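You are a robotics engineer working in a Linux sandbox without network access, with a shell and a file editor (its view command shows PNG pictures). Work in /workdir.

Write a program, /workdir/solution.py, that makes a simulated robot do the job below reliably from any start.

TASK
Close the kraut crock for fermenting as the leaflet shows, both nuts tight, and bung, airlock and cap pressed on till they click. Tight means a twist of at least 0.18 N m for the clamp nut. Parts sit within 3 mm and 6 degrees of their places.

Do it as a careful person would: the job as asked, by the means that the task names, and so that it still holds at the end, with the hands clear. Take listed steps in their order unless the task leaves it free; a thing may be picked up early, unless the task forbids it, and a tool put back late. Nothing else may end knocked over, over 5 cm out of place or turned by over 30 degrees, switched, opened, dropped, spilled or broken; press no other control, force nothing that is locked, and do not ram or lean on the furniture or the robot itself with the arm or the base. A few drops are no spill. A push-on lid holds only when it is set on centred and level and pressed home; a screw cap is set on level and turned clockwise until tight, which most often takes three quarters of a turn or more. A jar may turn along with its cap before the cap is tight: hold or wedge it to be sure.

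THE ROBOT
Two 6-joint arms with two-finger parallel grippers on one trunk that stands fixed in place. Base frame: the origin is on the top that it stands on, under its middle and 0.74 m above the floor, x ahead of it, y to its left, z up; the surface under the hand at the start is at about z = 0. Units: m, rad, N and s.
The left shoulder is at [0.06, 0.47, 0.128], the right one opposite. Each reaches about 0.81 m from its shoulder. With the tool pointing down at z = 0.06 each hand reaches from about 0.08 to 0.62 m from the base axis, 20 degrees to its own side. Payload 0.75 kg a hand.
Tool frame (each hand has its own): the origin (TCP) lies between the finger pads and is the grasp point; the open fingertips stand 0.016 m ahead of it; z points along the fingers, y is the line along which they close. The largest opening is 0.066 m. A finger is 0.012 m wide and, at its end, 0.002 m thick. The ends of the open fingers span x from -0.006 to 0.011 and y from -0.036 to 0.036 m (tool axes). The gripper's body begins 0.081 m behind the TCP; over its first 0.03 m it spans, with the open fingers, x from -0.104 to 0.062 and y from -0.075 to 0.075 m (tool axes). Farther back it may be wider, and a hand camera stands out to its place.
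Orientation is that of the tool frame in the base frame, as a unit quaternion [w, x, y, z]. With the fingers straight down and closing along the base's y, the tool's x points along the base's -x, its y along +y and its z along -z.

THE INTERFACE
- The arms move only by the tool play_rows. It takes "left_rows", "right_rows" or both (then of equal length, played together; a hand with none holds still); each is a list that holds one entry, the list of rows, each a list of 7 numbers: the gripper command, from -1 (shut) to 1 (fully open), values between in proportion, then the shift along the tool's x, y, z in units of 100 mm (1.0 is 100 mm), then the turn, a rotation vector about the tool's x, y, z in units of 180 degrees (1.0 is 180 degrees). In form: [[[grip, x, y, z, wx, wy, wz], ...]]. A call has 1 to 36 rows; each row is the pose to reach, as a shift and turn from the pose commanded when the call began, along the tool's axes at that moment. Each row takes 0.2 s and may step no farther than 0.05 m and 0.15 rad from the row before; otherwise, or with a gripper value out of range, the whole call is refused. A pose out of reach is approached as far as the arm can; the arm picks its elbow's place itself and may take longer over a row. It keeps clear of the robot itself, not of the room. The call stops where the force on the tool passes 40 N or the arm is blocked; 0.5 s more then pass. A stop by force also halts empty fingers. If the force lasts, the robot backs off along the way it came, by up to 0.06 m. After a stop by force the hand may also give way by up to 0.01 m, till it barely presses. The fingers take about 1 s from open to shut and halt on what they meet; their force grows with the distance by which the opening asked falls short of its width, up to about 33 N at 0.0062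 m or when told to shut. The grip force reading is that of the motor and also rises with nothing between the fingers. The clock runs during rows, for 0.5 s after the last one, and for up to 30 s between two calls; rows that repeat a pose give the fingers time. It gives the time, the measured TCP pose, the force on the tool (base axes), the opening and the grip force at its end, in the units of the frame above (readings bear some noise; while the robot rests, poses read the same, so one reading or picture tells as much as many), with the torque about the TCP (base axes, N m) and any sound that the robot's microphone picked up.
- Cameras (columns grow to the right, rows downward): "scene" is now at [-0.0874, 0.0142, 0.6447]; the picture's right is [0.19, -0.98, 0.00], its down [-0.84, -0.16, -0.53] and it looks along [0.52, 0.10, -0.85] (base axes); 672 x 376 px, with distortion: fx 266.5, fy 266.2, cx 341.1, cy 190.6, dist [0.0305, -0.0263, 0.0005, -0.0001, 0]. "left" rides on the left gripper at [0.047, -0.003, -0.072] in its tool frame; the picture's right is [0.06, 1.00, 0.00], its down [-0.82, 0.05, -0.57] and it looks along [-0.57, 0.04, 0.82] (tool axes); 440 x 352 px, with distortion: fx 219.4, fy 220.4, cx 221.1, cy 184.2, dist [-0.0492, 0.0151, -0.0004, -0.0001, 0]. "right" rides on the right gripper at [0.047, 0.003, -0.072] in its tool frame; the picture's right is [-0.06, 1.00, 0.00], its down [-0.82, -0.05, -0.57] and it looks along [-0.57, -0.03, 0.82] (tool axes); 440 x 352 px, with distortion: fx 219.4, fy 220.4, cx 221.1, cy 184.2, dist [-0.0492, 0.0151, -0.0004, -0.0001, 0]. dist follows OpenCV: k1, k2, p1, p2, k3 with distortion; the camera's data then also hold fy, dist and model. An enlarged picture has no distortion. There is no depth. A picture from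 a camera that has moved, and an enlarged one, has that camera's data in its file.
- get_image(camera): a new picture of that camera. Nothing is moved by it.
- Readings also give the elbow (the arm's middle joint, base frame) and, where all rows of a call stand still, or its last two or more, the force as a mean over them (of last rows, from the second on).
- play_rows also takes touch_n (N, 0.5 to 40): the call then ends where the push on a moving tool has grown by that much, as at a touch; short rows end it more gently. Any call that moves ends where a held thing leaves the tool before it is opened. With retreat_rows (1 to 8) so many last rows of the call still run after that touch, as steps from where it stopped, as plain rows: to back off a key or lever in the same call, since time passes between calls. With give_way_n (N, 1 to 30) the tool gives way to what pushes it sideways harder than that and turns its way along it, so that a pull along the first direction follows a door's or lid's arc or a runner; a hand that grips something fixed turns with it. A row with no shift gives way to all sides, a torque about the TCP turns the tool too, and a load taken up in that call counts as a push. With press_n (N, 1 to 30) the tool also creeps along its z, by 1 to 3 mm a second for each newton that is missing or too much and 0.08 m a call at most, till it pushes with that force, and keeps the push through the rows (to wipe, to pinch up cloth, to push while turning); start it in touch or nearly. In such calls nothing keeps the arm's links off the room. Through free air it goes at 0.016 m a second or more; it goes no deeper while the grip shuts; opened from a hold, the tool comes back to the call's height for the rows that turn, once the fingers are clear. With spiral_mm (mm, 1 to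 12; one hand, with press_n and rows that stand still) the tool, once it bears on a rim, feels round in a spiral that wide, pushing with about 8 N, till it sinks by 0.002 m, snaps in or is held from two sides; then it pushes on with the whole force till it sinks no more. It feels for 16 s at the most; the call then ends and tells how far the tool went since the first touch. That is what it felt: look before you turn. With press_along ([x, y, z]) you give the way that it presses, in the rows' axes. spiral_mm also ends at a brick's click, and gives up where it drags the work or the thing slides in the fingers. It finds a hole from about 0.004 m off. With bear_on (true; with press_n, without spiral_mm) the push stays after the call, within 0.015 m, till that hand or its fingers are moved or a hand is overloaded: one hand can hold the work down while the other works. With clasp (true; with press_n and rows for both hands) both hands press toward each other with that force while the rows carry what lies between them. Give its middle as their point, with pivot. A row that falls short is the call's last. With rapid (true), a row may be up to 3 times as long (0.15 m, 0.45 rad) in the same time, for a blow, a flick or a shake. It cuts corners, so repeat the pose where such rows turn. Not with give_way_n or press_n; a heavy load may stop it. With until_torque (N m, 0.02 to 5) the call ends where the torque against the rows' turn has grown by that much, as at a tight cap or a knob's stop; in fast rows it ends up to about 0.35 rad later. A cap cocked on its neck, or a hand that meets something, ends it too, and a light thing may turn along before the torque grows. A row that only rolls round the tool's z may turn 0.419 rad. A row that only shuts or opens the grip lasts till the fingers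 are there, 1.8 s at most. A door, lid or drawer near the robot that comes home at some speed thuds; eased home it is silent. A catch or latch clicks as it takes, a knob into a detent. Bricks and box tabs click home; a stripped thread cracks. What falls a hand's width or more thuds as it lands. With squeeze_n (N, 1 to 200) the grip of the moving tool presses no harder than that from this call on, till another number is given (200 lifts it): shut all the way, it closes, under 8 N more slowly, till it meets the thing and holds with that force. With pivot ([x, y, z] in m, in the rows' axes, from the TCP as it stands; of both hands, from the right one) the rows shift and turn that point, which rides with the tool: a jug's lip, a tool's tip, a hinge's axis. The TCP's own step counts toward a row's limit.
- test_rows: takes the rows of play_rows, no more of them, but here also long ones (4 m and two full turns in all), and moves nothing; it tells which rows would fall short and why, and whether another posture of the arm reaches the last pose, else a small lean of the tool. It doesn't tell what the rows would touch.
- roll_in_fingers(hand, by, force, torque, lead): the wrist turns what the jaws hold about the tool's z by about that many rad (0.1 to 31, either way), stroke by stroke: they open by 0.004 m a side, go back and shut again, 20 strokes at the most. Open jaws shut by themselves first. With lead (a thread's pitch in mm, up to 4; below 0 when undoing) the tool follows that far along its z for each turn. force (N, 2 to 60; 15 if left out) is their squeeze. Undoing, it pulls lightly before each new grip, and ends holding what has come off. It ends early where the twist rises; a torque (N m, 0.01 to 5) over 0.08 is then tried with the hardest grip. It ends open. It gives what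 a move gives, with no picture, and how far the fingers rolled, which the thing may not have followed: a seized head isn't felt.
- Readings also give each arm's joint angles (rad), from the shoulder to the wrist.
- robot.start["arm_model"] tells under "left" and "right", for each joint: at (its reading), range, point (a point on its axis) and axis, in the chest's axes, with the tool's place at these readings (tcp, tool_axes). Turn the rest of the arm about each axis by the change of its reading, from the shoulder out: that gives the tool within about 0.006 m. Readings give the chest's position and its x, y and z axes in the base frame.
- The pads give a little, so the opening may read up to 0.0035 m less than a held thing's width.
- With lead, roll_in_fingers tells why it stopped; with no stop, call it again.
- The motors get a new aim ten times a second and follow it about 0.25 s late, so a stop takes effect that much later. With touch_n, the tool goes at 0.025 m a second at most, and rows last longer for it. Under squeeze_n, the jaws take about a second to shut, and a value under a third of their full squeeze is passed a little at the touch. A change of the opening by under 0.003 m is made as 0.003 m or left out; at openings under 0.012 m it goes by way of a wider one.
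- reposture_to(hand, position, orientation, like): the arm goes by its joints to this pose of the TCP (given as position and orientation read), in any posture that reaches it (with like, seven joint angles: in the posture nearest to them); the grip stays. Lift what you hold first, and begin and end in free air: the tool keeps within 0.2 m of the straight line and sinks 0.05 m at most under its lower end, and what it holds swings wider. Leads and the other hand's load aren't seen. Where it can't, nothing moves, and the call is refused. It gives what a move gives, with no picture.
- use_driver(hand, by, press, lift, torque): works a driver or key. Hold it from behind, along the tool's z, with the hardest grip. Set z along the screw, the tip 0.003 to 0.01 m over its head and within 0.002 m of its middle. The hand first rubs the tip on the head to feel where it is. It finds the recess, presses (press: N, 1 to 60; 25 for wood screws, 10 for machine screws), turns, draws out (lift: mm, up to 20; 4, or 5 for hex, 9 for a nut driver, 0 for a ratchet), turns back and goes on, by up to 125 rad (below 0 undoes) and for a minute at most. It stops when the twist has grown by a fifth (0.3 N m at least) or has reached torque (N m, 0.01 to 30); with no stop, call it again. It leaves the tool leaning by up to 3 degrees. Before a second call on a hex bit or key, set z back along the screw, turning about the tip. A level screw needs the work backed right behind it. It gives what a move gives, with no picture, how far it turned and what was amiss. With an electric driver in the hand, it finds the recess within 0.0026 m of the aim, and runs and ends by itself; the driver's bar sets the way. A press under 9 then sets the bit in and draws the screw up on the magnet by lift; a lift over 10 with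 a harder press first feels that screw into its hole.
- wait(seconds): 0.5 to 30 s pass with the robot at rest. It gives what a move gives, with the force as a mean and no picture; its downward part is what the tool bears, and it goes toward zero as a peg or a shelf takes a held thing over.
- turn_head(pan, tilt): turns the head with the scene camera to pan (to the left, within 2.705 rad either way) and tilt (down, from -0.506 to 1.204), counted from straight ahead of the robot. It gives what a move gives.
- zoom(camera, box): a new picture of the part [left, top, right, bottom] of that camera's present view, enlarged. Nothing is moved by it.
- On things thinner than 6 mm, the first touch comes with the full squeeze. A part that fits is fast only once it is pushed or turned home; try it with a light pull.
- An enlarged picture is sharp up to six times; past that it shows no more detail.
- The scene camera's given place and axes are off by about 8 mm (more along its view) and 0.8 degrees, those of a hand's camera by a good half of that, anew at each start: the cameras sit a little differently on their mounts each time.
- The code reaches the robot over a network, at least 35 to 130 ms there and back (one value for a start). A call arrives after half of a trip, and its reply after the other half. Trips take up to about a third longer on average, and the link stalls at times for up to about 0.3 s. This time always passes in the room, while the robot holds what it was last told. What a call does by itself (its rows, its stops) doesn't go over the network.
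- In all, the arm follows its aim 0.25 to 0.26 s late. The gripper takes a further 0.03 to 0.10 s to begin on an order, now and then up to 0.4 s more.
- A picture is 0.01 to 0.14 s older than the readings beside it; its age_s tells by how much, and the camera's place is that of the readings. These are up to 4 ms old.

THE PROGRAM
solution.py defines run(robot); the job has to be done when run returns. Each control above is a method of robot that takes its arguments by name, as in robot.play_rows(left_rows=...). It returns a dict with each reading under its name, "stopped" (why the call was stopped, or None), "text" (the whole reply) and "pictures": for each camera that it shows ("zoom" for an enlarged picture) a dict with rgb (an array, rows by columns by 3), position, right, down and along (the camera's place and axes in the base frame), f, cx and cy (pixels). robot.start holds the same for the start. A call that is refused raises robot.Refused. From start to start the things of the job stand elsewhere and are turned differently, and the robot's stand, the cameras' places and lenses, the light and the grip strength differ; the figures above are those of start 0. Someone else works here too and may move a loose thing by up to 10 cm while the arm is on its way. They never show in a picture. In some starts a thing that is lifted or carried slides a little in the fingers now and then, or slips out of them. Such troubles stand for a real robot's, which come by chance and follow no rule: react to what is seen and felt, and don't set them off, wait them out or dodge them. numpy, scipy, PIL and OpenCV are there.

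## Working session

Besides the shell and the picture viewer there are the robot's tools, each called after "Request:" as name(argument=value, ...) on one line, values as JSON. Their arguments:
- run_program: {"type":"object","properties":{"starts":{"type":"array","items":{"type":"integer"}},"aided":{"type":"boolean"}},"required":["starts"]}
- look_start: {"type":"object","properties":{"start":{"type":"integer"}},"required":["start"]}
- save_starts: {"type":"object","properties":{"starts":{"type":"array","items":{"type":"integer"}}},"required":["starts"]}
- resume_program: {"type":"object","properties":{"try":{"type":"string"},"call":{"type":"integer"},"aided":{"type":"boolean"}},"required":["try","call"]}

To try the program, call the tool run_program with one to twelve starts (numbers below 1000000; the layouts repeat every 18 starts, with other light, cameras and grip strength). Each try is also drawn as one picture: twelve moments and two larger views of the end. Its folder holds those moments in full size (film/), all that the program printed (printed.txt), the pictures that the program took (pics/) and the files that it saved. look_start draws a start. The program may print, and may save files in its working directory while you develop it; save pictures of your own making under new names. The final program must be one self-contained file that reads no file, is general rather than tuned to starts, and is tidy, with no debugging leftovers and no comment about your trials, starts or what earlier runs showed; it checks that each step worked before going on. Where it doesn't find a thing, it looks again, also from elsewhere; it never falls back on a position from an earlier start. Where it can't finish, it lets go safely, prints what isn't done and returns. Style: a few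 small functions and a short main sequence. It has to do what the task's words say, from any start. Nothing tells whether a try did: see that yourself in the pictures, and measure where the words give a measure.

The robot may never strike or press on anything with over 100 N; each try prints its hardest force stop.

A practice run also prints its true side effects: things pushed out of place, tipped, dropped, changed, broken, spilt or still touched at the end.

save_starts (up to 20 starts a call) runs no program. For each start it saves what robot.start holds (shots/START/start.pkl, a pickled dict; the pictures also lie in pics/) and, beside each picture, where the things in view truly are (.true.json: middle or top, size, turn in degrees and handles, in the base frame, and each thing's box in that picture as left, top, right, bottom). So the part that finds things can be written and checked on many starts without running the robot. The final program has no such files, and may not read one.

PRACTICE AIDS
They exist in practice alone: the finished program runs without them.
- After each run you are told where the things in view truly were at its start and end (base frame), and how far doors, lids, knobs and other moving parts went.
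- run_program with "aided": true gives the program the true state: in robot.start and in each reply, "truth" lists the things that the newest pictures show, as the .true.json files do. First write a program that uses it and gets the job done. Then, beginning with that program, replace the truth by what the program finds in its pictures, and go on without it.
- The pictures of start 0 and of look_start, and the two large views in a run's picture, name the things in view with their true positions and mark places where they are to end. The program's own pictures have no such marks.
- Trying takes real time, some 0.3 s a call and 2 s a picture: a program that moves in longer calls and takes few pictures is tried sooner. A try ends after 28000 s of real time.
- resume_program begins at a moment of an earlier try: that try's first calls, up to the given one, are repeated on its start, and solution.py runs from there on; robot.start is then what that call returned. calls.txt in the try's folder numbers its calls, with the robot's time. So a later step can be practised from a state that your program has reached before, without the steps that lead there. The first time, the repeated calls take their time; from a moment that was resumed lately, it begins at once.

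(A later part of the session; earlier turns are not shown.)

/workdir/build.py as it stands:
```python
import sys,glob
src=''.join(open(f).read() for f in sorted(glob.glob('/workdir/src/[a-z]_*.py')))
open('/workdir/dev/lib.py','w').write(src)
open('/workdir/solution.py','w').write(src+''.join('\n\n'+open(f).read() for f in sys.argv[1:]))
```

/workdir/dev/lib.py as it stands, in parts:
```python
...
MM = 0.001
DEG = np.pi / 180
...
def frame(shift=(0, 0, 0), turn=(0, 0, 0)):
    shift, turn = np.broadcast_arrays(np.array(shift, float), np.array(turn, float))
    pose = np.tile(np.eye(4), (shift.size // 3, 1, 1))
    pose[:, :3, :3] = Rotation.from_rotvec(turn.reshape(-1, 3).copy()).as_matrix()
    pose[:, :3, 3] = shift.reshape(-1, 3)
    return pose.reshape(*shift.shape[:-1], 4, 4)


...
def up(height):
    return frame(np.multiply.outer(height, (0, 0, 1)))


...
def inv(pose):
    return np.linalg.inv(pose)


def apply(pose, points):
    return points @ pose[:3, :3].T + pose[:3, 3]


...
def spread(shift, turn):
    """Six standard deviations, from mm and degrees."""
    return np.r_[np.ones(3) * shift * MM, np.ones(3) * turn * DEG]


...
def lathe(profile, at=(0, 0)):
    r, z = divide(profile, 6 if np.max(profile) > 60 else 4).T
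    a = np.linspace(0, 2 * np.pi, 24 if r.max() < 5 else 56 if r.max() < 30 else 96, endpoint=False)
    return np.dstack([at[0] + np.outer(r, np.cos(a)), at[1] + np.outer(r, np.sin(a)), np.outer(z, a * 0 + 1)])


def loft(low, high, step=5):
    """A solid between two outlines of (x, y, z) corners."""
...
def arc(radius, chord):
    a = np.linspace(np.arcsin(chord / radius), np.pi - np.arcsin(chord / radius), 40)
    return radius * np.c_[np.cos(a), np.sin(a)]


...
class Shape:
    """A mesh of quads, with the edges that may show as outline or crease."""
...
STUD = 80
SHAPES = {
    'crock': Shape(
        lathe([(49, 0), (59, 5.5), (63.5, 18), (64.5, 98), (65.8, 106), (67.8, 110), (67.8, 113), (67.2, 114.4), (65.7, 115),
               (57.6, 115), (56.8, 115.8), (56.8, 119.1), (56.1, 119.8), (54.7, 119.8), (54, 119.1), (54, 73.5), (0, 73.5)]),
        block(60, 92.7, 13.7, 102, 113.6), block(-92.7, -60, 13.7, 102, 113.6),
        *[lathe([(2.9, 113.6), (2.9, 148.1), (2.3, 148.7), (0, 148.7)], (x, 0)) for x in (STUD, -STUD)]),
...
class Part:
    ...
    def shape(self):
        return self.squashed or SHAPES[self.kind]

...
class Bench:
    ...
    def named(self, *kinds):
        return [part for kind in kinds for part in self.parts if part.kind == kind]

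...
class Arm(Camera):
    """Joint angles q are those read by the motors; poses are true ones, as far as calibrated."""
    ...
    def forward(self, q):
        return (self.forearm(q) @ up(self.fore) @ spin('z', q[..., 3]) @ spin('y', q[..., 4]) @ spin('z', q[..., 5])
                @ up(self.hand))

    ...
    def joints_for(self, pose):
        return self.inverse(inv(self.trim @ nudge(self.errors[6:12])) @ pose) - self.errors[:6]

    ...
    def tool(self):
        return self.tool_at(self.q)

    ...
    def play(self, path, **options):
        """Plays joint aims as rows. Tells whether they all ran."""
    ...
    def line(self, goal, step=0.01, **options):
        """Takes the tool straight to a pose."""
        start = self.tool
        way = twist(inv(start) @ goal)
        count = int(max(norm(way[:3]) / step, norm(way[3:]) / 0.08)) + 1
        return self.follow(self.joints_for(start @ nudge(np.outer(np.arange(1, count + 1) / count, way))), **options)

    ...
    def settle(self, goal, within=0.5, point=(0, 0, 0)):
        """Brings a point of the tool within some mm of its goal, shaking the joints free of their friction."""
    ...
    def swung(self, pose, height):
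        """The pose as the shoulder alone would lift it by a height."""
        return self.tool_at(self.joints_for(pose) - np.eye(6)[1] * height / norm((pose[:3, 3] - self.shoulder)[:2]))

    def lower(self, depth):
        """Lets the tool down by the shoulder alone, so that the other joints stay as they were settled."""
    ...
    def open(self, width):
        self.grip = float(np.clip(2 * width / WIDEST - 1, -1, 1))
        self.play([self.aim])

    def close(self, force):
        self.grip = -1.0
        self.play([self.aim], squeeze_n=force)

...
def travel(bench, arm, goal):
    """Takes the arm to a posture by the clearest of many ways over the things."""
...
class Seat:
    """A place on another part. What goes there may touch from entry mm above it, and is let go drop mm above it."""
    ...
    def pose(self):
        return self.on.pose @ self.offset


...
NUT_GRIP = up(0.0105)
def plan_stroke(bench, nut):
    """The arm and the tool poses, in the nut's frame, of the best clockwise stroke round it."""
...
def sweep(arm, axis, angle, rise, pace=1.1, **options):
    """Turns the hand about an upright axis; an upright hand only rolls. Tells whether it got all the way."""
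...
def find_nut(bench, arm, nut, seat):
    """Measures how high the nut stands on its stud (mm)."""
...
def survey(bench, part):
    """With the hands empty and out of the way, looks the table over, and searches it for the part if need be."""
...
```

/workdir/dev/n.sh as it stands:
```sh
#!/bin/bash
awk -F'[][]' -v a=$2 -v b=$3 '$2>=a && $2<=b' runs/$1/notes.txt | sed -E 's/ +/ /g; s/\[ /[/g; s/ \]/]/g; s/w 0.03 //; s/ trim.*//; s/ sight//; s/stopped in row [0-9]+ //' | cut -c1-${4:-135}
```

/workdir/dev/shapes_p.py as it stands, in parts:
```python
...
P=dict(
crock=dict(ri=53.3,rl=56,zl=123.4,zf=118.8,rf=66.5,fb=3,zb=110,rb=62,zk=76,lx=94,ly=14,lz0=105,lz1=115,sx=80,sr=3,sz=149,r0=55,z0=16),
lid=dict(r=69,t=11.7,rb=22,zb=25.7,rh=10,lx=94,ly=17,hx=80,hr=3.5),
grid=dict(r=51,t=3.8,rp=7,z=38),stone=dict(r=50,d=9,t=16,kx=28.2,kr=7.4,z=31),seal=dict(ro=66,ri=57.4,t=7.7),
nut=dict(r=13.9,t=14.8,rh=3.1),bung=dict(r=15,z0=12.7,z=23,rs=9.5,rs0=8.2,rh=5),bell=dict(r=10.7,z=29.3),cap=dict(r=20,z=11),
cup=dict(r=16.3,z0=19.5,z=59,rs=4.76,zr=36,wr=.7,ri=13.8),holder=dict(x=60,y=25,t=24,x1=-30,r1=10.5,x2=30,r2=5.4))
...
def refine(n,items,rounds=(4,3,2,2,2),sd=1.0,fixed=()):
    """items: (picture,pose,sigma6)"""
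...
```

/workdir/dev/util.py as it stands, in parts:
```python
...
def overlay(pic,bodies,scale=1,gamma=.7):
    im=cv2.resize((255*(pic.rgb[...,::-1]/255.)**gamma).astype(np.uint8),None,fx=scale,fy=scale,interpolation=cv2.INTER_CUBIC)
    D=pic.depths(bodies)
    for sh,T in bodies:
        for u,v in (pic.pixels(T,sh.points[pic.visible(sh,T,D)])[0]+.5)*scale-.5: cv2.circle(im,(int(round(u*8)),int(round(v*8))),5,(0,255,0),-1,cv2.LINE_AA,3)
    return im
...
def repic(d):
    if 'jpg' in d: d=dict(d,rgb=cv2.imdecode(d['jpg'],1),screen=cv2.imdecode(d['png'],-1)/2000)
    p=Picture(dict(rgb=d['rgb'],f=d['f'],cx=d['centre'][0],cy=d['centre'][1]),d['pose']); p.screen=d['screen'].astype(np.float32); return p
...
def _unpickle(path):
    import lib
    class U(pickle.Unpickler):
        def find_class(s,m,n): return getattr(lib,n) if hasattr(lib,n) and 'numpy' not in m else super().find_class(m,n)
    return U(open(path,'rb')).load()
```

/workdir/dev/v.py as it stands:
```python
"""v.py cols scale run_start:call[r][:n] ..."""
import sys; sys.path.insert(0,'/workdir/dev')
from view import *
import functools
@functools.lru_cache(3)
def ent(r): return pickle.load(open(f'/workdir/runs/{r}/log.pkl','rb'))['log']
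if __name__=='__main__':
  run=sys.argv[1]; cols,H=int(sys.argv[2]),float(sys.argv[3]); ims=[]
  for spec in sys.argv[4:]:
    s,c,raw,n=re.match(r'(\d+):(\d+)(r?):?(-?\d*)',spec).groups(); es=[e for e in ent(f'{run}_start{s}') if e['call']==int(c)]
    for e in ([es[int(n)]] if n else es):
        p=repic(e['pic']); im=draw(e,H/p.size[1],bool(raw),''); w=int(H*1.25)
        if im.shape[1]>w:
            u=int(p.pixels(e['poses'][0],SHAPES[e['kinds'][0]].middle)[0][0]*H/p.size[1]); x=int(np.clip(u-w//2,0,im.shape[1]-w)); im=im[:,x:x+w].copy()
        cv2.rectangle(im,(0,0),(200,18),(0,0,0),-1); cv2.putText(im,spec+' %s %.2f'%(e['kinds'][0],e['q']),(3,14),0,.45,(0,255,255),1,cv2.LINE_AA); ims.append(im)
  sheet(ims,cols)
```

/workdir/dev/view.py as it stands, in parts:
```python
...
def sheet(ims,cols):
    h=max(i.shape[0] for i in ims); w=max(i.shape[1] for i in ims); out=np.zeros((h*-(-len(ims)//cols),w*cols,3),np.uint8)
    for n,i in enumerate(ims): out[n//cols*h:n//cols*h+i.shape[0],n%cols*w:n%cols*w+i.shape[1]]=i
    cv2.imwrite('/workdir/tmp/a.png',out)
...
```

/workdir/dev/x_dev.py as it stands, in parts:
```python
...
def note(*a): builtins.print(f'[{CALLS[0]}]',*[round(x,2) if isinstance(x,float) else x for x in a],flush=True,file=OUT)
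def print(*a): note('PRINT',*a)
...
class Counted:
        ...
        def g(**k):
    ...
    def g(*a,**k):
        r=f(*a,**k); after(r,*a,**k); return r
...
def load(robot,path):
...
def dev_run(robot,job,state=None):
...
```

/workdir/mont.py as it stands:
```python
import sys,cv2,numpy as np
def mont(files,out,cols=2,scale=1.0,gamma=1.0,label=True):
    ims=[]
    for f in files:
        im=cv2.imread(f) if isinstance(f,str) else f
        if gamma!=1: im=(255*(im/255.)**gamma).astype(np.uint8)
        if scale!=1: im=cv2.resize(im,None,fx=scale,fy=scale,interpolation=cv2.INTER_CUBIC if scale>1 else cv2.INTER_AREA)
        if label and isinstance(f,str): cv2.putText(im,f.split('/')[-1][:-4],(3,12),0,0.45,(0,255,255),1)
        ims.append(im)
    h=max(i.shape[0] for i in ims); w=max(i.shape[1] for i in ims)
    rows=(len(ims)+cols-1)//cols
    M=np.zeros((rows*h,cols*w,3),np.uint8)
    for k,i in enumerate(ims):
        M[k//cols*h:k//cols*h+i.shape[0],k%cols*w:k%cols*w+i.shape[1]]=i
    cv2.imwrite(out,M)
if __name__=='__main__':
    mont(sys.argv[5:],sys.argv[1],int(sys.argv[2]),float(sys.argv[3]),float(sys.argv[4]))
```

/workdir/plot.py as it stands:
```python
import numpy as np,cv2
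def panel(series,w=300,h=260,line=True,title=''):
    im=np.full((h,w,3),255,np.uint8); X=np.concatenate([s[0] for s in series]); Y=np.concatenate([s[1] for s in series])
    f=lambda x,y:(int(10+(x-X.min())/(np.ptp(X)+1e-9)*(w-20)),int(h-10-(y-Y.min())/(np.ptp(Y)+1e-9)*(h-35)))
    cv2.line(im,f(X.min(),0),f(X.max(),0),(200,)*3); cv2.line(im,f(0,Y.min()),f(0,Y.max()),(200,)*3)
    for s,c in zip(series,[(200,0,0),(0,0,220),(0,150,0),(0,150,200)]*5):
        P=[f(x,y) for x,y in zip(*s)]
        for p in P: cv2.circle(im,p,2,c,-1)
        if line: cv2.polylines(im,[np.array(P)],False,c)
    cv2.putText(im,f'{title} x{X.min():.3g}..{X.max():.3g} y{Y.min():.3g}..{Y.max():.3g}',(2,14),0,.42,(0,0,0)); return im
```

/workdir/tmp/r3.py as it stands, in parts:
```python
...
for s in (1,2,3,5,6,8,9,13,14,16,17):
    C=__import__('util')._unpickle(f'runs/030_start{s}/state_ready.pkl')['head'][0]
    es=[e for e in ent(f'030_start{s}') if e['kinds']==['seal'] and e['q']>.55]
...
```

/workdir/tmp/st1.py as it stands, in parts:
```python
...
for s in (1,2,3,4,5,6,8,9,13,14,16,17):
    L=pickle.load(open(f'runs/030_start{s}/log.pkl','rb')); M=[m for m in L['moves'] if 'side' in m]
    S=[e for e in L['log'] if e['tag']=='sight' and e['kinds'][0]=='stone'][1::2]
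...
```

```bash
cd /workdir && dev/n.sh 030_start9 700 882 150 | grep -v '^\[[0-9]*\] nut [lr]' | tail -32; echo; dev/n.sh 030_start1 1060 1176 150 | grep -v '^\[[0-9]*\] nut [lr]' | tail -16; grep -h stroke runs/030_start*/notes.txt | awk '{print $3,$4,$5}' | sort | uniq -c
```

```text
[708] h 136.1 turn 140 dev [-0.2 -1.4 -0.2] M [0.46, -0.19, 0.14] lag6 9 [([372, -7, 143], 106, 0)]
[723] h 135.7 turn 140 dev [-1.6 -1.5 -0.1] M [0.63, -0.1, 0.17] lag6 5 [([371, -7, 143], -34, 0)]
[735] h 135.5 turn 140 dev [0.5 -1.2 0.] M [0.49, -0.25, 0.15] lag6 2 [([372, -7, 143], -177, 0)]
[746] h 134.9 turn 139 dev [-1.4 -3.1 0.1] M [0.23, 0.01, 0.37] lag6 20 [([369, -9, 142], 47, 0)]
[756] STOP (right hand): the torque grew by the amount asked
[757] h 134.7 turn 3 dev [0. 0.3 0.1] M [0.05, -0.06, -0.22] lag6 0 [([371, -9, 142], 46, 0)]
[769] STOP (right hand): the torque grew by the amount asked
[770] h 134.6 turn 2 dev [-0.2 0.2 -0.1] M [0.02, -0.12, -0.2] lag6 0 [([372, -9, 142], 46, 0)]
[773] == saved tight2 855 s cpu 99
[782] stroke left 32 0.0
[797] h 136.8 turn 310 dev [1. -0. -0.5] M [0.02, -0.08, 0.03] lag6 4 [([384, 151, 143], 139, 0)]
[813] h 135.5 turn 309 dev [2.6 1.5 -0.4] M [0.08, 0.17, 0.19] lag6 18 [([386, 151, 142], -169, 0)]
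[824] STOP (left hand): the torque grew by the amount asked
[825] h 134.7 turn 20 dev [-0.3 0.1 -0.] M [0.12, 0.11, -0.3] lag6 0 [([386, 151, 142], 172, 0)]
[836] STOP (left hand): the torque grew by the amount asked
[837] h 134.8 turn 1 dev [0. -0. 0.] M [0.09, 0.13, -0.15] lag6 0 [([386, 151, 142], 172, 0)]
[840] == saved tight1 918 s cpu 104
[849] stroke right 13 10.0
[862] STOP (right hand): the torque grew by the amount asked
[863] h 134.9 turn 10 dev [-0.5 2. -0.3] M [-0.26, 0.14, -0.24] lag6 0 [([371, -8, 142], 49, 0)]
[876] STOP (right hand): the held thing left the tool
[877] h 134.6 turn 92 dev [0.7 1.7 7.3] M [-0.36, 0.21, -0.01] w 0.0 lag6 0 [([359, -16, 142], 38, 0)]
[881] == saved again2 955 s cpu 107

[1072] STOP (left hand): the torque grew by the amount asked
[1073] h 134.4 turn 2 dev [0.1 -0.1 0.] M [-0.45, -0.09, -0.39] lag6 0 [([436, 15, 142], -148, 0)]
[1087] h 134.3 turn 77 dev [-0.8 1.5 3.1] M [-0.09, -0.34, 0.48] lag6 28 [([435, 15, 142], -153, 0)]
[1097] STOP (left hand): the torque grew by the amount asked
[1098] h 134.7 turn 2 dev [-0.4 0.1 -0.1] M [-0.25, -0.19, -0.32] lag6 0 [([435, 15, 142], -153, 0)]
[1112] h 134.6 turn 79 dev [-0.3 -2.4 -0.7] M [-0.14, -0.23, 0.4] lag6 35 [([434, 15, 142], -158, 0)]
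[1122] STOP (left hand): the torque grew by the amount asked
[1123] h 134.7 turn 4 dev [-0.7 0.1 0.] M [-0.27, -0.21, -0.39] lag6 0 [([433, 15, 142], -158, 0)]
[1136] h 134.7 turn 80 dev [-3.3 -2.7 0.3] M [-0.15, -0.55, 0.46] lag6 29 [([431, 15, 142], -165, 0)]
[1145] STOP (left hand): the torque grew by the amount asked
[1146] h 134.3 turn 9 dev [0.4 -0.4 0.1] M [-0.36, -0.1, -0.34] lag6 0 [([430, 15, 142], -165, 0)]
[1156] STOP (left hand): the torque grew by the amount asked
[1157] h 134.7 turn 2 dev [-0.3 0. 0.1] M [-0.44, -0.12, -0.41] lag6 0 [([430, 15, 142], -165, 0)]
[1160] == saved tight2 1220 s cpu 139
[1169] stroke left 32 0.0
[1175] PRINT nut: the nut is not on its stud
      5 left 10 30.0
      8 left 32 0.0
      1 left 8 40.0
      1 left 9 25.0
      1 left 9 30.0
      1 right 13 10.0
      1 right 15 15.0
      2 right 32 0.0
```

```bash
cd /workdir && python3 dev/v.py 030 3 500 17:519:0 17:544:0 17:587:0 17:627:0 17:627:1 17:650:0; dev/n.sh 030_start17 449 520 200
```

```text
[449] stone l 0.45 0.76 [-3.3 -28.6 91.5] true [-2.9 -26.9 94.] 0 mis [3.5 -2.2 0.8]
[449] PRINT stone: the stone does not sit right
[474] picked stone left cost 0.9 lean 2 w 14.7 [-1. -1.9 -1.7 -1.5 0.7 0.3]
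[478] stone l 0.54 0.76 [-3. -31.4 148.5] true [-2. -29.9 150.] 1 mis [3.4 54.8 1.4]
[482] stone l 0.5 0.71 [-0.7 -30.1 141.8] true [-0. -29. 143.] 1 mis [0.8 48.1 0.5]
[491] stone l 0.46 0.7 [-1.3 -30.9 128.9] true [-1. -29. 130.] 1 mis [1.8 35.2 0.9]
[494] stone l 0.58 0.64 [-2.6 -30.3 104.] true [-2. -27.9 105.] 1 mis [2.6 10.3 1.3]
[501] stone l 0.56 0.62 [-1.1 -28.9 102.6] true [0.1 -27. 103.] 1 mis [1.3 8.9 0.5]
[519] stone l 0.47 0.76 [-2.4 -29.7 91.6] true [-2. -27.9 94.] 0 mis [2.4 -2.1 1.1]
[519] == saved stone2 577 s cpu 78
```

View /workdir/tmp/a.png

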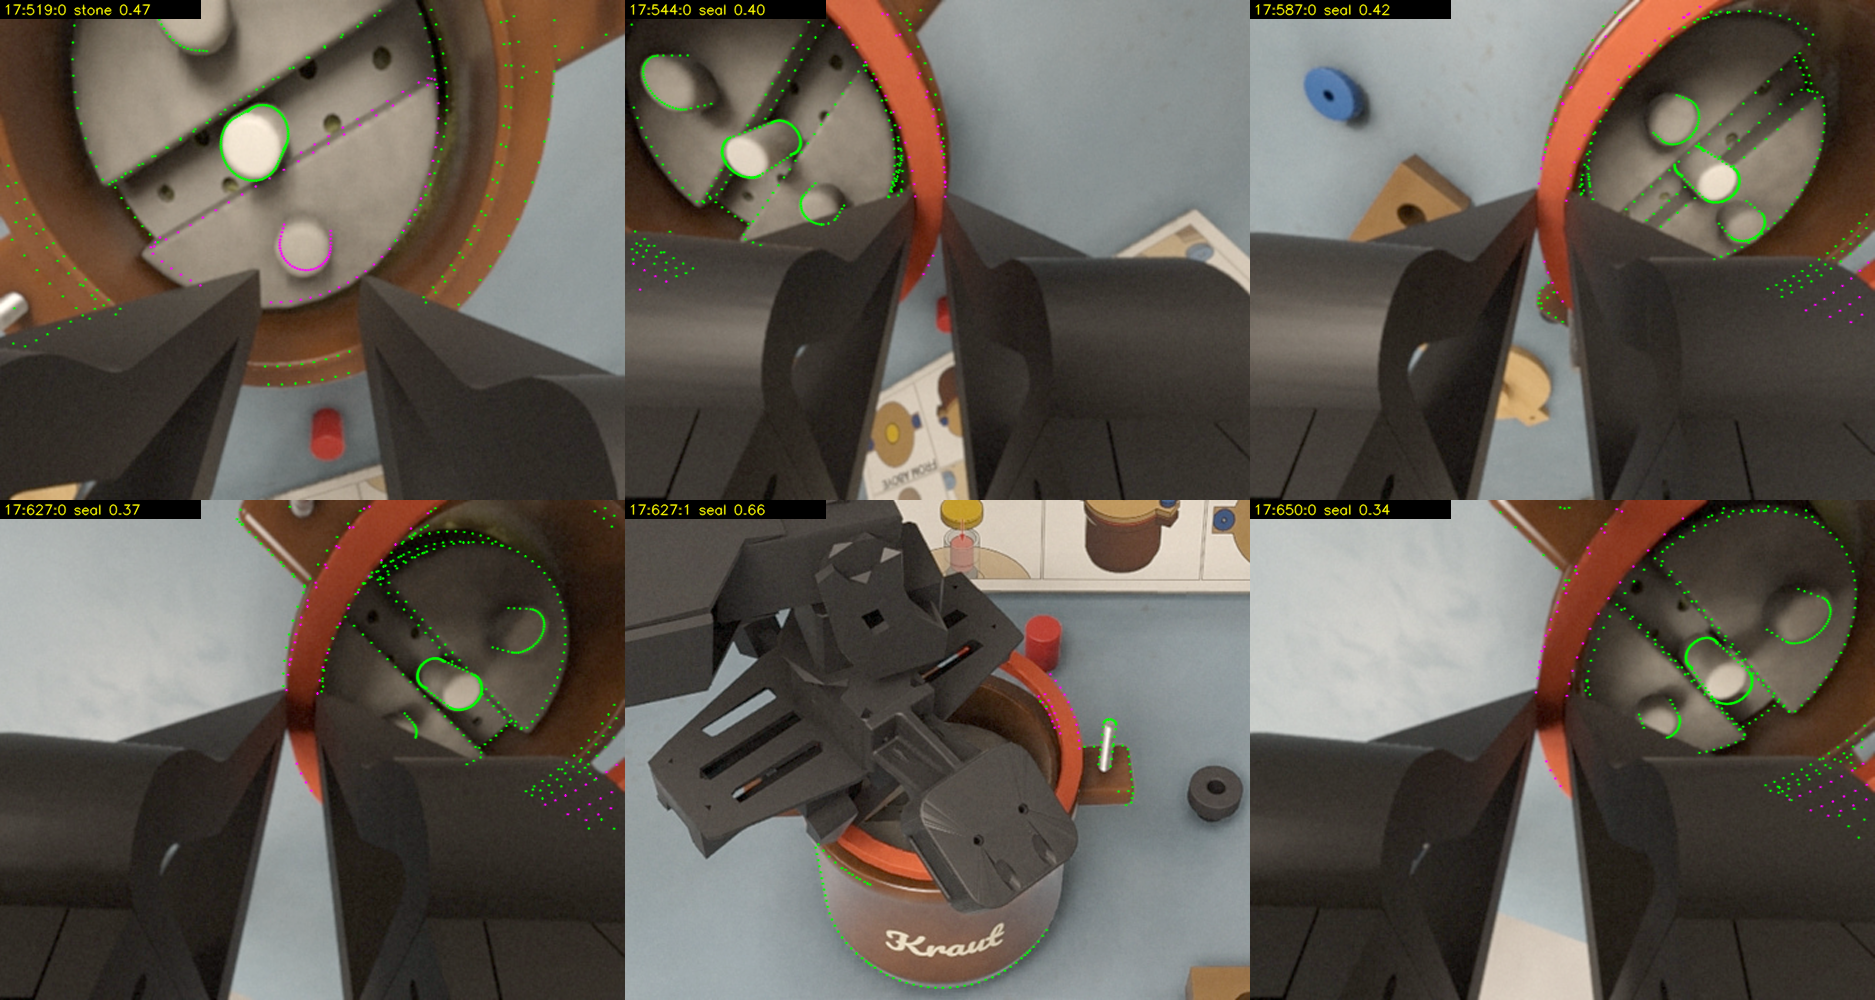

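```bash
cd /workdir && cat > tmp/r4.py <<'E'
import sys; sys.path.insert(0,'dev')
from shapes_p import *
import shapes_p,view
from v import ent
def stone2(r,d,t,c,kx,kr,z,kc):
    L=lambda r,d,z:[(x,y,z) for x,y in arc(r,d)]
    lo=loft(L(r,d,0),L(r,d,t-c)); hi=loft(L(r,d,t-c),L(r-c,d+c,t))
    n=lo.shape[1]
    def ring(r,d,z):
        a=arc(r,d); ch=np.linspace(a[-1],a[0],16)[1:-1]; p=np.vstack([a,ch]); return np.c_[p,np.full(len(p),z)]
    R=[ring(r-c,d+c,0),ring(r,d,c),ring(r,d,t/2),ring(r,d,t-c),ring(r-c,d+c,t)]
    m=lambda a,k:a.mean(0)+(a-a.mean(0))*k
    return Shape(np.array([m(R[0],0),*R,*[m(R[-1],k) for k in(.75,.5,.25,0)]]),lathe([(kr,t),(kr,z-kc),(kr-.3*kc,z-.3*kc),(kr-kc,z),(0,z)],(0,kx)))
shapes_p.stone2=stone2; P['stone2']=dict(r=50,d=9,t=16,c=1.5,kx=28,kr=7.4,z=31,kc=2); SHAPES['stone2']=SHAPES['stone']
head,hand,crock=[],[],[]
for s in (1,2,3,5,6,8,9,13,14,16,17):
    C=__import__('util')._unpickle(f'runs/030_start{s}/state_ready.pkl')['head'][0]
    es=[e for e in ent(f'030_start{s}') if e['kinds']==['stone'] and e['q']>.55]
    e=es[0]; p=repic(e['pic']); p.pose=C@p.pose; T=C@e['poses'][0]; eye=p.pose[:3,3]; m=T[:3,3]; m=eye+(m-eye)*eye[2]/(eye[2]-m[2])
    head.append((p,frame(m,(0,0,np.arctan2(T[1,0],T[0,0]))),spread([3,3,.3],[.1,.1,2])))
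    es=[e for e in es if abs(e['poses'][0][2,3])<.006 and e['pic']['pose'][2,3]<.2]
    for e in es[:2]: hand.append((repic(e['pic']),e['poses'][0],spread([3,3,1],[.4,.4,2])))
P['stone'].update(r=50,d=9.4,t=14.2,kx=27.8,z=30.6)
refine('stone',head+hand); sc=refine('stone2',head+hand); refine('stone2',hand,fixed=('r',))
it=head+hand
view.sheet([cv2.resize(overlay(it[i][0],sc[i],2),None,fx=440/it[i][0].size[1]/2,fy=440/it[i][0].size[1]/2,interpolation=cv2.INTER_AREA)[:,-620:] for i in (0,11,14,17,20,23)],3)
E
python3 tmp/r4.py
```

```text
stone 32 q 0.88 r=49.75 d=9.26 t=14.19? kx=27.88? kr=7.71? z=29.80?
stone2 32 q 0.87 r=49.54? d=8.96? t=16.69? c=1.95? kx=27.65? kr=7.70? z=30.50? kc=2.27?
stone2 21 q 0.86 r=50.01 d=9.26? t=15.31? c=1.00? kx=28.11? kr=7.79? z=30.74? kc=2.22?
```

View /workdir/tmp/a.png

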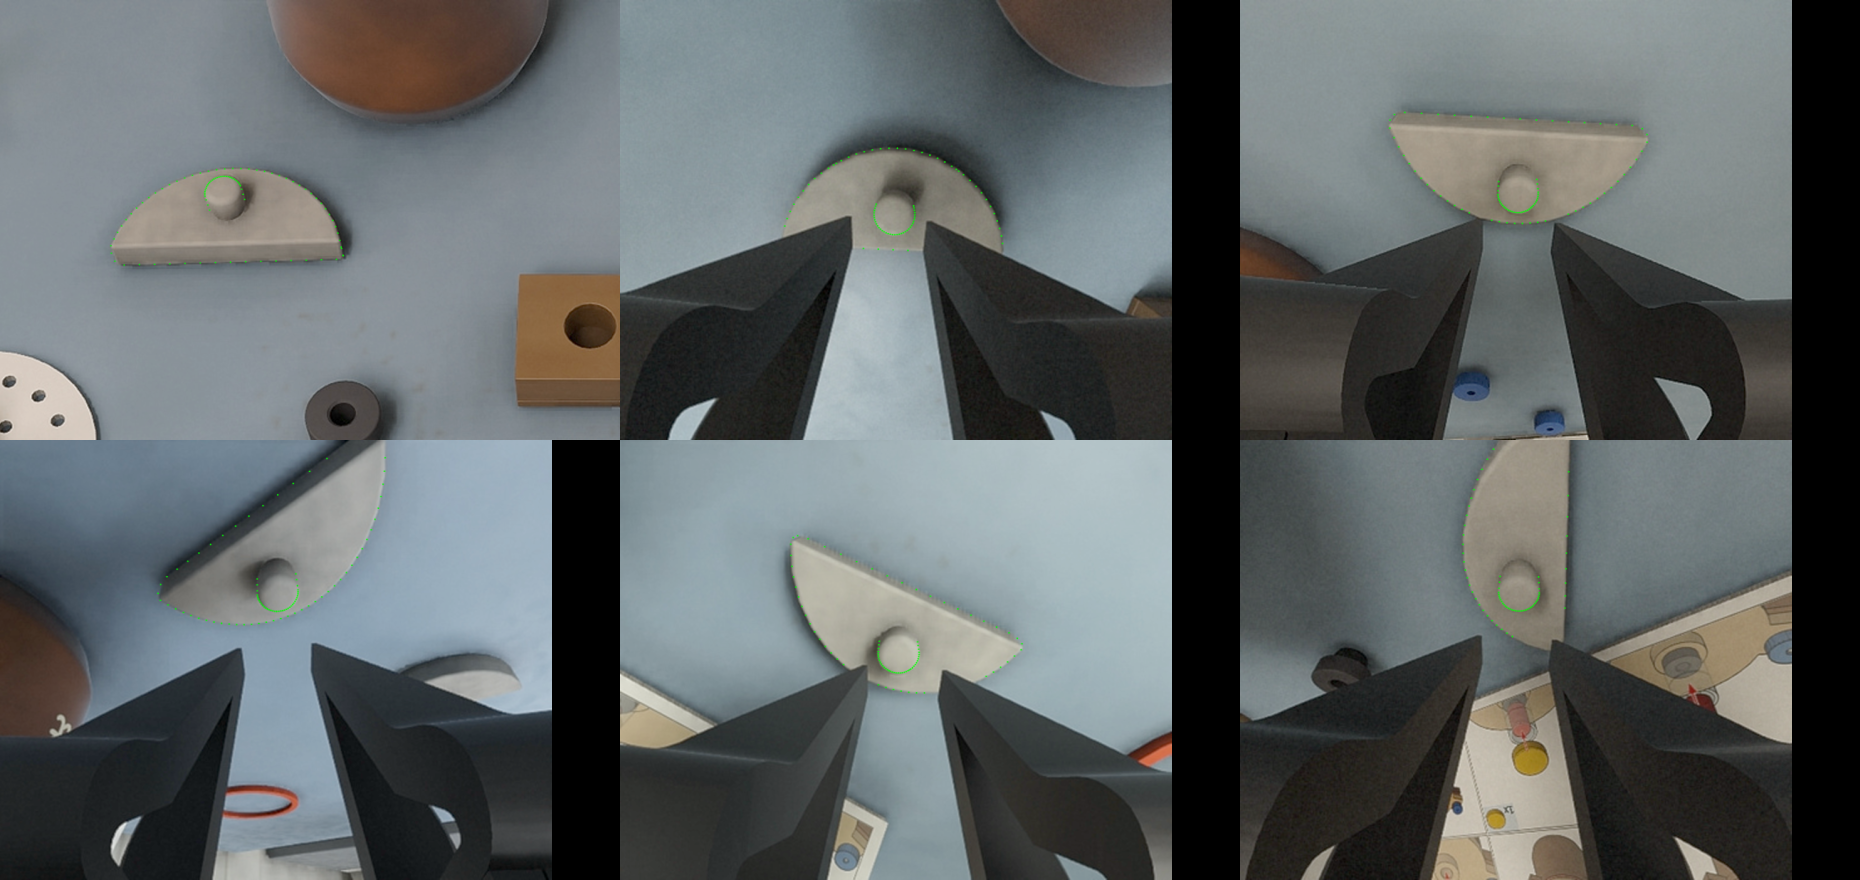

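```bash
cd /workdir && cat > tmp/g3.py <<'E'
import sys; sys.path.insert(0,'/workdir/dev')
from util import *
from plot import panel
arm=Arm(Fake,'left'); ims=[]
for run in ('1','2','9','6'):
    M=[m for m in pickle.load(open(f'runs/030_start{run}/log.pkl','rb'))['moves'] if 'side' in m]
    S=[]
    for sel in (lambda m:'until_torque' not in m['opt'],lambda m:'until_torque' in m['opt'] and m['ok'],lambda m:'until_torque' in m['opt'] and not m['ok']):
        m=[x for x in M if sel(x) and abs(x['aim']-x['q'])[5]<.06]
        if not m: continue
        lag=np.array([(x['aim']-x['q'])[5] for x in m])*1e3; t=np.array([arm.forward(x['q'])[:3,2]@x['reply'][x['side']+'_moment'] for x in m])
        S.append((lag,t))
    ims.append(panel(S,440,380,False,run))
cv2.imwrite('tmp/a.png',np.hstack(ims))
E
python3 tmp/g3.py; grep -h -A1 'torque grew' runs/030_start*/notes.txt | grep ' h ' | awk '{printf "%s/%s ",$3,$5}'
```

```text
134.4/2 134.7/2 134.7/4 134.3/9 134.7/2 135.0/58 134.8/2 136.1/30 136.1/1 135.0/5 135.2/6 134.7/3 134.6/2 134.7/20 134.8/1 134.9/10 
```

View /workdir/tmp/a.png

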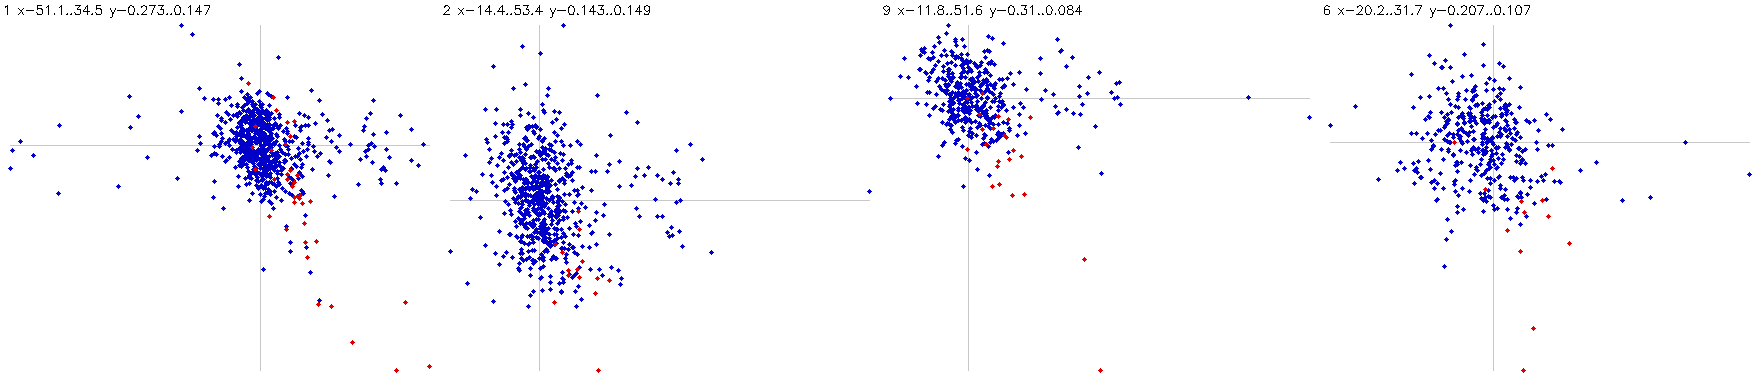

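```bash
cd /workdir && dev/n.sh 030_start2 640 820 150 | grep -v '^\[[0-9]*\] nut [lr]' ; grep -n 'saved' runs/030_start2/notes.txt | tail -9 | head -5; cat runs/031*/../../tmp/*.py 2>/dev/null | grep -c . ; ls runs/030_start2 | head -30; tail -5 runs/030_start2/printed.txt
```

```text
[653] h 137.6 turn 310 dev [1.3 0.4 -1.] M [-0.1, 0.51, 0.05] lag6 3 [([376, -32, 144], 1, 0)]
[671] h 136.6 turn 310 dev [-0.7 0.5 -0.8] M [-0.04, 0.22, 0.07] lag6 6 [([377, -32, 143], 51, 0)]
[687] h 136.1 turn 310 dev [0.9 0.5 -0.7] M [0.14, 0.11, 0.07] lag6 5 [([379, -31, 142], 101, 0)]
[701] STOP (right hand): the torque grew by the amount asked; the commanded pose is now the measured on
[702] h 135.0 turn 58 dev [-0. -1.3 -0.1] M [0.34, 0.0, -0.27] lag6 0 [([379, -31, 142], 46, 0)]
[713] STOP (right hand): the torque grew by the amount asked
[714] h 134.8 turn 2 dev [0.1 0. -0.] M [0.05, 0.11, -0.29] lag6 0 [([379, -32, 142], 45, 0)]
[717] == saved tight2 792 s cpu 85
[726] stroke left 32 0.0
[742] h 137.7 turn 310 dev [1.1 -0.7 -0.8] M [0.16, -0.02, 0.07] lag6 11 [([365, 128, 143], -112, 0)]
[755] h 136.8 turn 310 dev [0.4 0.7 -0.8] M [0.48, 0.12, 0.16] lag6 10 [([365, 128, 142], -61, 0)]
[764] STOP (left hand): the torque grew by the amount asked
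[765] h 136.1 turn 30 dev [-0.3 0.2 0.] M [0.1, 0.26, -0.26] lag6 0 [([365, 128, 142], -90, 0)]
[776] STOP (left hand): the torque grew by the amount asked
[777] h 136.1 turn 1 dev [0. 0. 0.] M [0.17, 0.19, -0.08] lag6 0 [([365, 128, 142], -92, 0)]
[780] == saved tight1 854 s cpu 90
[789] stroke right 32 0.0
[801] STOP (right hand): the torque grew by the amount asked
[802] h 135.0 turn 5 dev [0.5 -0. -0.] M [0.27, -0.03, -0.31] lag6 0 [([379, -31, 142], 46, 0)]
[815] STOP (right hand): the torque grew by the amount asked
[816] h 135.2 turn 6 dev [-0.8 -0.5 -0.1] M [-0.51, 0.21, -0.05] lag6 0 [([379, -31, 142], 46, 0)]
[819] == saved again2 876 s cpu 93
45:[411] == saved lid 432 s cpu 60
62:[529] == saved run1 568 s cpu 70
89:[717] == saved tight2 792 s cpu 85
101:[780] == saved tight1 854 s cpu 90
109:[819] == saved again2 876 s cpu 93
803
calls.txt
film
film.png
log.pkl
notes.txt
pics
printed.txt
solution.py
state_again2.pkl
state_bell.pkl
state_bung.pkl
state_cap.pkl
state_cup.pkl
state_grid.pkl
state_lid.pkl
state_ready.pkl
state_run1.pkl
state_seal.pkl
state_stone1.pkl
state_stone2.pkl
state_tight1.pkl
state_tight2.pkl
```

```bash
cd /workdir && cat > dev/x_e.py <<'E'
def job(bench,save):
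    c=bench.crock; nut=bench.named('nut')[0]; seat=Seat(c,frame((STUD*MM,0,.1405)),8.2)
    survey(bench,nut); arm,stroke=plan_stroke(bench,nut); arm.open(.042)
    travel(bench, arm, arm.joints_for(up(0.02) @ nut.pose @ stroke[0]))
    for span in (310,250,0):
        h=find_nut(bench,arm,nut,seat); arm.settle(nut.pose @ stroke[0], 0.7, (inv(stroke[0]) @ NUT_GRIP)[:3, 3]); arm.close(30)
        if not span: break
        sweep(arm,nut.pose,-span*DEG,0); arm.open(.042); sweep(arm,nut.pose,span*DEG,0)
    q0=arm.q[5]
    for i in range(44):
        arm.play([arm.aim+np.eye(6)[5]*(8 if i<6 else 2.5)*DEG]); arm.play([arm.aim]*4)
        t=arm.robot.zoom(camera='scene',box=[250,100,420,200]).get('truth',[])
        note('roll %.1f lag %.0f tau %.3f'%((arm.q[5]-q0)/DEG,(arm.aim-arm.q)[5]*1e3,arm.forward(arm.q)[:3,2]@arm.reply['left_moment']),[round(x['yaw'],1) for x in t if x['name'] in('kraut crock',) or ('nut' in x['name'] and x['centre'][1]>.1)])
def run(robot): dev_run(robot,job,'/workdir/runs/030_start2/state_tight2.pkl')
E
python3 build.py dev/x_dev.py dev/x_e.py
```

```text
(no output)
```

Request:
resume_program(try="030_start2", call=717, aided=true)

```text
start 2: the program ran to its end; ended at 1525 s after 176 calls; force stops 0; side effects: kc nut is still touched; picture: runs/032_start2/film.png
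truly, at the start (base frame, m): kraut crock middle [0.365, 0.05, 0.075], turned -90.0 degrees; pressing grid middle [0.107, 0.156, 0.019], turned 27.0 degrees; weight stone middle [0.409, 0.253, 0.016], turned -79.0 degrees; weight stone middle [0.306, 0.223, 0.016], turned -101.0 degrees; rubber seal middle [0.479, 0.481, 0.004], turned 24.0 degrees; crock lid middle [0.466, -0.273, 0.013], turned -108.0 degrees; airlock bell middle [0.188, -0.074, 0.015], turned 55.0 degrees; clamp nut middle [0.554, 0.221, 0.008], turned -30.0 degrees; clamp nut middle [0.476, 0.164, 0.008], turned 98.0 degrees; rubber bung middle [0.33, -0.249, 0.012], turned 12.0 degrees; airlock cup middle [0.527, -0.106, 0.017], turned 140.0 degrees; dust cap middle [0.282, -0.421, 0.006], turned 138.0 degrees; airlock holder middle [0.285, -0.12, 0.012], turned -90.0 degrees; kraut crock leaflet middle [0.694, 0.05, 0.133], turned -90.0 degrees
truly, at the end (base frame, m): kraut crock middle [0.372, 0.048, 0.075], turned -86.0 degrees; pressing grid middle [0.372, 0.048, 0.094], turned 42.0 degrees; weight stone middle [0.343, 0.046, 0.094], turned 93.0 degrees; weight stone middle [0.401, 0.051, 0.094], turned -87.0 degrees; rubber seal middle [0.373, 0.048, 0.119], turned -32.0 degrees; crock lid middle [0.372, 0.048, 0.136], turned -86.0 degrees; airlock bell middle [0.188, -0.074, 0.015], turned 55.0 degrees; clamp nut middle [0.366, 0.128, 0.142], turned -97.0 degrees; clamp nut middle [0.378, -0.031, 0.142], turned 45.0 degrees; rubber bung middle [0.33, -0.249, 0.012], turned 12.0 degrees; airlock cup middle [0.527, -0.106, 0.017], turned 140.0 degrees; dust cap middle [0.282, -0.421, 0.006], turned 138.0 degrees; airlock holder middle [0.285, -0.12, 0.012], turned -90.0 degrees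; kraut crock leaflet middle [0.694, 0.05, 0.133], turned -90.0 degrees
```

```bash
cd /workdir && grep roll runs/032_start2/notes.txt | awk '{$1="";print}' | sed 's/roll//; s/lag//; s/tau//' | paste - - 
```

```text
  7.5  9  -0.077 [-85.0, -8.0]	  15.9  2  -0.081 [-85.0, -16.0]
  23.6  7  -0.086 [-85.0, -23.0]	  31.6  8  -0.085 [-85.0, -32.0]
  39.4  10  -0.105 [-85.0, -39.0]	  47.3  12  -0.096 [-85.0, -47.0]
  50.1  7  -0.136 [-85.0, -50.0]	  52.9  3  -0.097 [-85.0, -53.0]
  55.0  9  -0.118 [-85.0, -55.0]	  57.6  7  -0.071 [-85.0, -57.0]
  60.0  9  -0.103 [-85.0, -60.0]	  62.5  10  -0.111 [-85.0, -62.0]
  65.0  10  -0.160 [-85.0, -65.0]	  67.3  13  -0.101 [-85.0, -67.0]
  69.9  11  -0.140 [-85.0, -70.0]	  72.6  8  -0.108 [-85.0, -72.0]
  74.8  12  -0.175 [-85.0, -74.0]	  77.3  13  -0.141 [-85.0, -77.0]
  79.7  15  -0.166 [-85.0, -79.0]	  82.2  14  -0.132 [-85.0, -81.0]
  85.0  9  -0.153 [-85.0, -84.0]	  87.4  11  -0.161 [-85.0, -86.0]
  89.6  16  -0.243 [-85.0, -89.0]	  92.4  11  -0.149 [-85.0, -91.0]
  94.4  19  -0.251 [-85.0, -93.0]	  97.1  16  -0.202 [-85.0, -94.0]
  99.9  11  -0.116 [-85.0, -94.0]	  102.1  17  -0.187 [-85.0, -95.0]
  104.9  11  -0.175 [-85.0, -95.0]	  107.1  16  -0.227 [-85.0, -96.0]
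  109.6  16  -0.271 [-85.0, -96.0]	  112.0  18  -0.300 [-85.0, -97.0]
  114.1  24  -0.319 [-85.0, -97.0]	  117.3  12  -0.216 [-85.0, -97.0]
  119.7  15  -0.276 [-85.0, -97.0]	  121.8  22  -0.301 [-85.0, -97.0]
  124.5  19  -0.337 [-85.0, -97.0]	  126.4  29  -0.341 [-85.0, -97.0]
  129.0  27  -0.334 [-85.0, -97.0]	  132.1  17  -0.276 [-85.0, -97.0]
  134.4  20  -0.327 [-85.0, -97.0]	  136.5  27  -0.353 [-85.0, -97.0]
  139.0  27  -0.393 [-86.0, -97.0]	  141.4  28  -0.395 [-86.0, -97.0]
```

```bash
cd /workdir && python3 - <<'E'
import sys; sys.path.insert(0,'/workdir/dev')
from util import *
M=[m for m in pickle.load(open('runs/032_start2/log.pkl','rb'))['moves'] if 'side' in m][-88:][1::2]
p0=M[0]['tool'][:3,3]
for m in M[::3]+M[-1:]:
    r=m['reply']; T=m['tool']
    print('%.0f'%(m['q'][5]/DEG),r['left_grip_width'],r['left_grasp_force'],'F',r['left_force'],'M',r['left_moment'],'dp',((T[:3,3]-p0)*1e3).round(1),'lag',((m['aim']-m['q'])*1e3).round(), 'z',(T[:2,2]/DEG).round(1))
print(M[-1]['reply']['text'][:900])
E
```

```text
-153 0.0266 33.4 F [-0.5, 1.1, -0.5] M [0.04, -0.16, 0.07] dp [0. 0. 0.] lag [ -1. -23. -13.  -3.   5.   9.] z [ 0.4 -0.6]
-129 0.027 33.2 F [-1.6, 0.8, 0.8] M [-0.08, -0.23, 0.07] dp [-0.3 -0.1  0. ] lag [ -1. -24. -12.  -1.   3.   8.] z [ 0.2 -0.6]
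-110 0.0266 32.8 F [5.6, -6.2, 1.0] M [0.3, 0.47, 0.17] dp [-0.2  0.1  0. ] lag [ -2. -25. -11.   0.   1.   7.] z [ 0.1 -0.6]
-103 0.0266 33.0 F [3.3, -4.4, -0.2] M [0.27, 0.41, 0.1] dp [-0.3  0.2  0. ] lag [ -3. -24. -12.   2.   3.   7.] z [ 0.1 -0.7]
-95 0.0266 32.9 F [2.0, -1.7, 1.0] M [0.24, 0.42, 0.19] dp [-0.5  0.3  0. ] lag [ -2. -23. -13.  -0.   3.  10.] z [ 0.2 -0.6]
-88 0.027 33.0 F [0.7, -1.2, 0.3] M [0.18, -0.05, 0.11] dp [-0.5  0.4  0. ] lag [ -3. -23. -13.   3.   2.   8.] z [ 0.  -0.7]
-81 0.027 33.0 F [2.7, -1.6, -0.7] M [0.2, 0.33, 0.19] dp [-0.4  0.5  0. ] lag [ -2. -23. -13.   0.   2.  15.] z [ 0.2 -0.5]
-73 0.027 33.4 F [-3.0, 3.4, -0.2] M [0.01, -0.22, 0.15] dp [-0.4  0.5  0.1] lag [ -3. -23. -13.   1.   2.  11.] z [ 0.1 -0.6]
-66 0.027 32.9 F [3.3, -2.8, 0.5] M [0.1, 0.3, 0.27] dp [-0.7  0.4  0.1] lag [ -2. -22. -14.   0.   3.  19.] z [ 0.2 -0.6]
-58 0.027 32.9 F [3.9, -5.5, 1.1] M [0.41, 0.38, 0.22] dp [-0.2  0.6  0.2] lag [ -2. -23. -12.  -2.   1.  17.] z [ 0.2 -0.5]
-51 0.0266 32.9 F [-7.5, 7.9, -3.1] M [-0.42, -0.19, 0.25] dp [0.1 0.9 0.5] lag [ -3. -22. -13.  -0.   2.  16.] z [ 0.2 -0.6]
-43 0.0266 32.1 F [2.3, -1.9, 0.2] M [0.26, -0.06, 0.22] dp [0.4 0.9 0.6] lag [ -4. -23. -11.  -0.   1.  12.] z [ 0.2 -0.6]
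-36 0.0266 32.7 F [2.7, -3.4, 0.2] M [0.21, 0.12, 0.35] dp [0.3 1.  0.8] lag [ -4. -23. -11.  -1.  -0.  19.] z [ 0.2 -0.5]
-28 0.0266 33.4 F [3.7, -4.7, 1.5] M [0.24, 0.13, 0.29] dp [0.6 1.  1.1] lag [ -5. -23.  -9.   0.  -1.  17.] z [ 0.2 -0.6]
-21 0.0266 32.5 F [-0.7, 1.1, 0.6] M [0.2, 0.02, 0.4] dp [0.4 1.3 1.1] lag [ -4. -23. -10.  -0.  -1.  27.] z [ 0.2 -0.5]
-19 0.0266 33.2 F [4.7, -5.0, 2.6] M [0.09, 0.4, 0.42] dp [0.5 1.7 1. ] lag [ -5. -22. -11.   0.  -1.  28.] z [ 0.1 -0.5]
clock: 1524.8
left_position: [0.3682, 0.1322, 0.156]
left_orientation: [0.005, 0.263, 0.964, 0.03]
left_force: [4.7, -5.0, 2.6]
left_mean force: [2.39, -1.78, 1.49]
left_moment: [0.09, 0.4, 0.42]
left_grip_width: 0.0266
left_grasp_force: 33.2
left_joint angles: [0.857, 0.37, 0.0, 1.306, -0.056, 1.494, 0.328]
left_elbow: [0.1669, 0.346, 0.386]
right_position: [0.2968, -0.4702, 0.2486]
right_orientation: [0.01, 0.004, 1.0, 0.0]
right_force: [0.7, 0.2, -0.3]
right_mean force: [0.02, -0.2, -0.12]
right_moment: [0.03, 0.0, 0.01]
right_grip_width: 0.0414
right_grasp_force: 0.0
right_joint angles: [-0.002, -0.415, 0.0, 1.913, 0.0, 1.623, 0.007]
right_elbow: [-0.0069, -0.47, 0.4269]
left joints allow a turn about the tool's z of: [3.316, -2.618]
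chest position: [-0.0, 0.0001, 0.1279]
chest axes: [[1.0, 0.0, 0.0], [0.0, 1.0, 0.0], [0.0, 0.0, 1.0]]
head pan, tilt: [0.0, 1.002]
```

View /workdir/runs/032_start2/film.png

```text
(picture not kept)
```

```bash
cd /workdir && cat > dev/x_e.py <<'E'
def job(bench,save):
    c=bench.crock; nut=bench.named('nut')[0]; seat=Seat(c,frame((STUD*MM,0,.1405)),8.2)
    survey(bench,nut); arm,stroke=plan_stroke(bench,nut); arm.open(.042)
    travel(bench, arm, arm.joints_for(up(0.02) @ nut.pose @ stroke[8]))
    def tr():
        t=arm.robot.zoom(camera='scene',box=[250,100,420,200]).get('truth',[])
        return [round(x['yaw'],1) for x in t if x['name'] in('kraut crock',) or ('nut' in x['name'] and x['centre'][1]>.1)]
    for dx,dz,force in ((0,0,30),(0,-3,30),(3,-3,30),(0,-3,200),(0,0,200)):
        h=find_nut(bench,arm,nut,seat); g=up(dz*MM)@nut.pose @ stroke[8]@frame((-dx*MM,0,0)); arm.settle(arm.swung(g,.003), 0.5); arm.lower(arm.tool[2,3]-g[2,3]); arm.close(force)
        q0=arm.q[5]; out=[]; z0=arm.tool[2,3]; t0=tr()
        for i in range(7):
            arm.play([arm.aim+np.eye(6)[5]*2.5*DEG]+[arm.aim+np.eye(6)[5]*2.5*DEG]*3)
            out.append('%.0f/%.2f'%((arm.aim-arm.q)[5]*1e3,-arm.forward(arm.q)[:3,2]@arm.reply['left_moment']))
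        note('G',dx,dz,force,'in',apply(inv(arm.tool)@nut.pose,np.array([0,0,.0146]))*1e3,arm.reply['left_grasp_force'],*out,t0,tr(),'dz %.1f'%((arm.tool[2,3]-z0)*1e3))
        arm.open(.042); sweep(arm,nut.pose,17.5*DEG,0); arm.line(up(.006)@arm.tool)
    h=find_nut(bench,arm,nut,seat); arm.settle(nut.pose@stroke[8],0.5)
    for i in range(2):
        r=arm.robot.roll_in_fingers(hand='left',by=3,force=30,torque=0.25,lead=1.0); note('R',[l for l in r['text'].split('\n') if not l.startswith(('left_','right_','chest','head'))],tr())
def run(robot): dev_run(robot,job,'/workdir/runs/030_start2/state_tight1.pkl')
E
python3 build.py dev/x_dev.py dev/x_e.py
```

```text
(no output)
```

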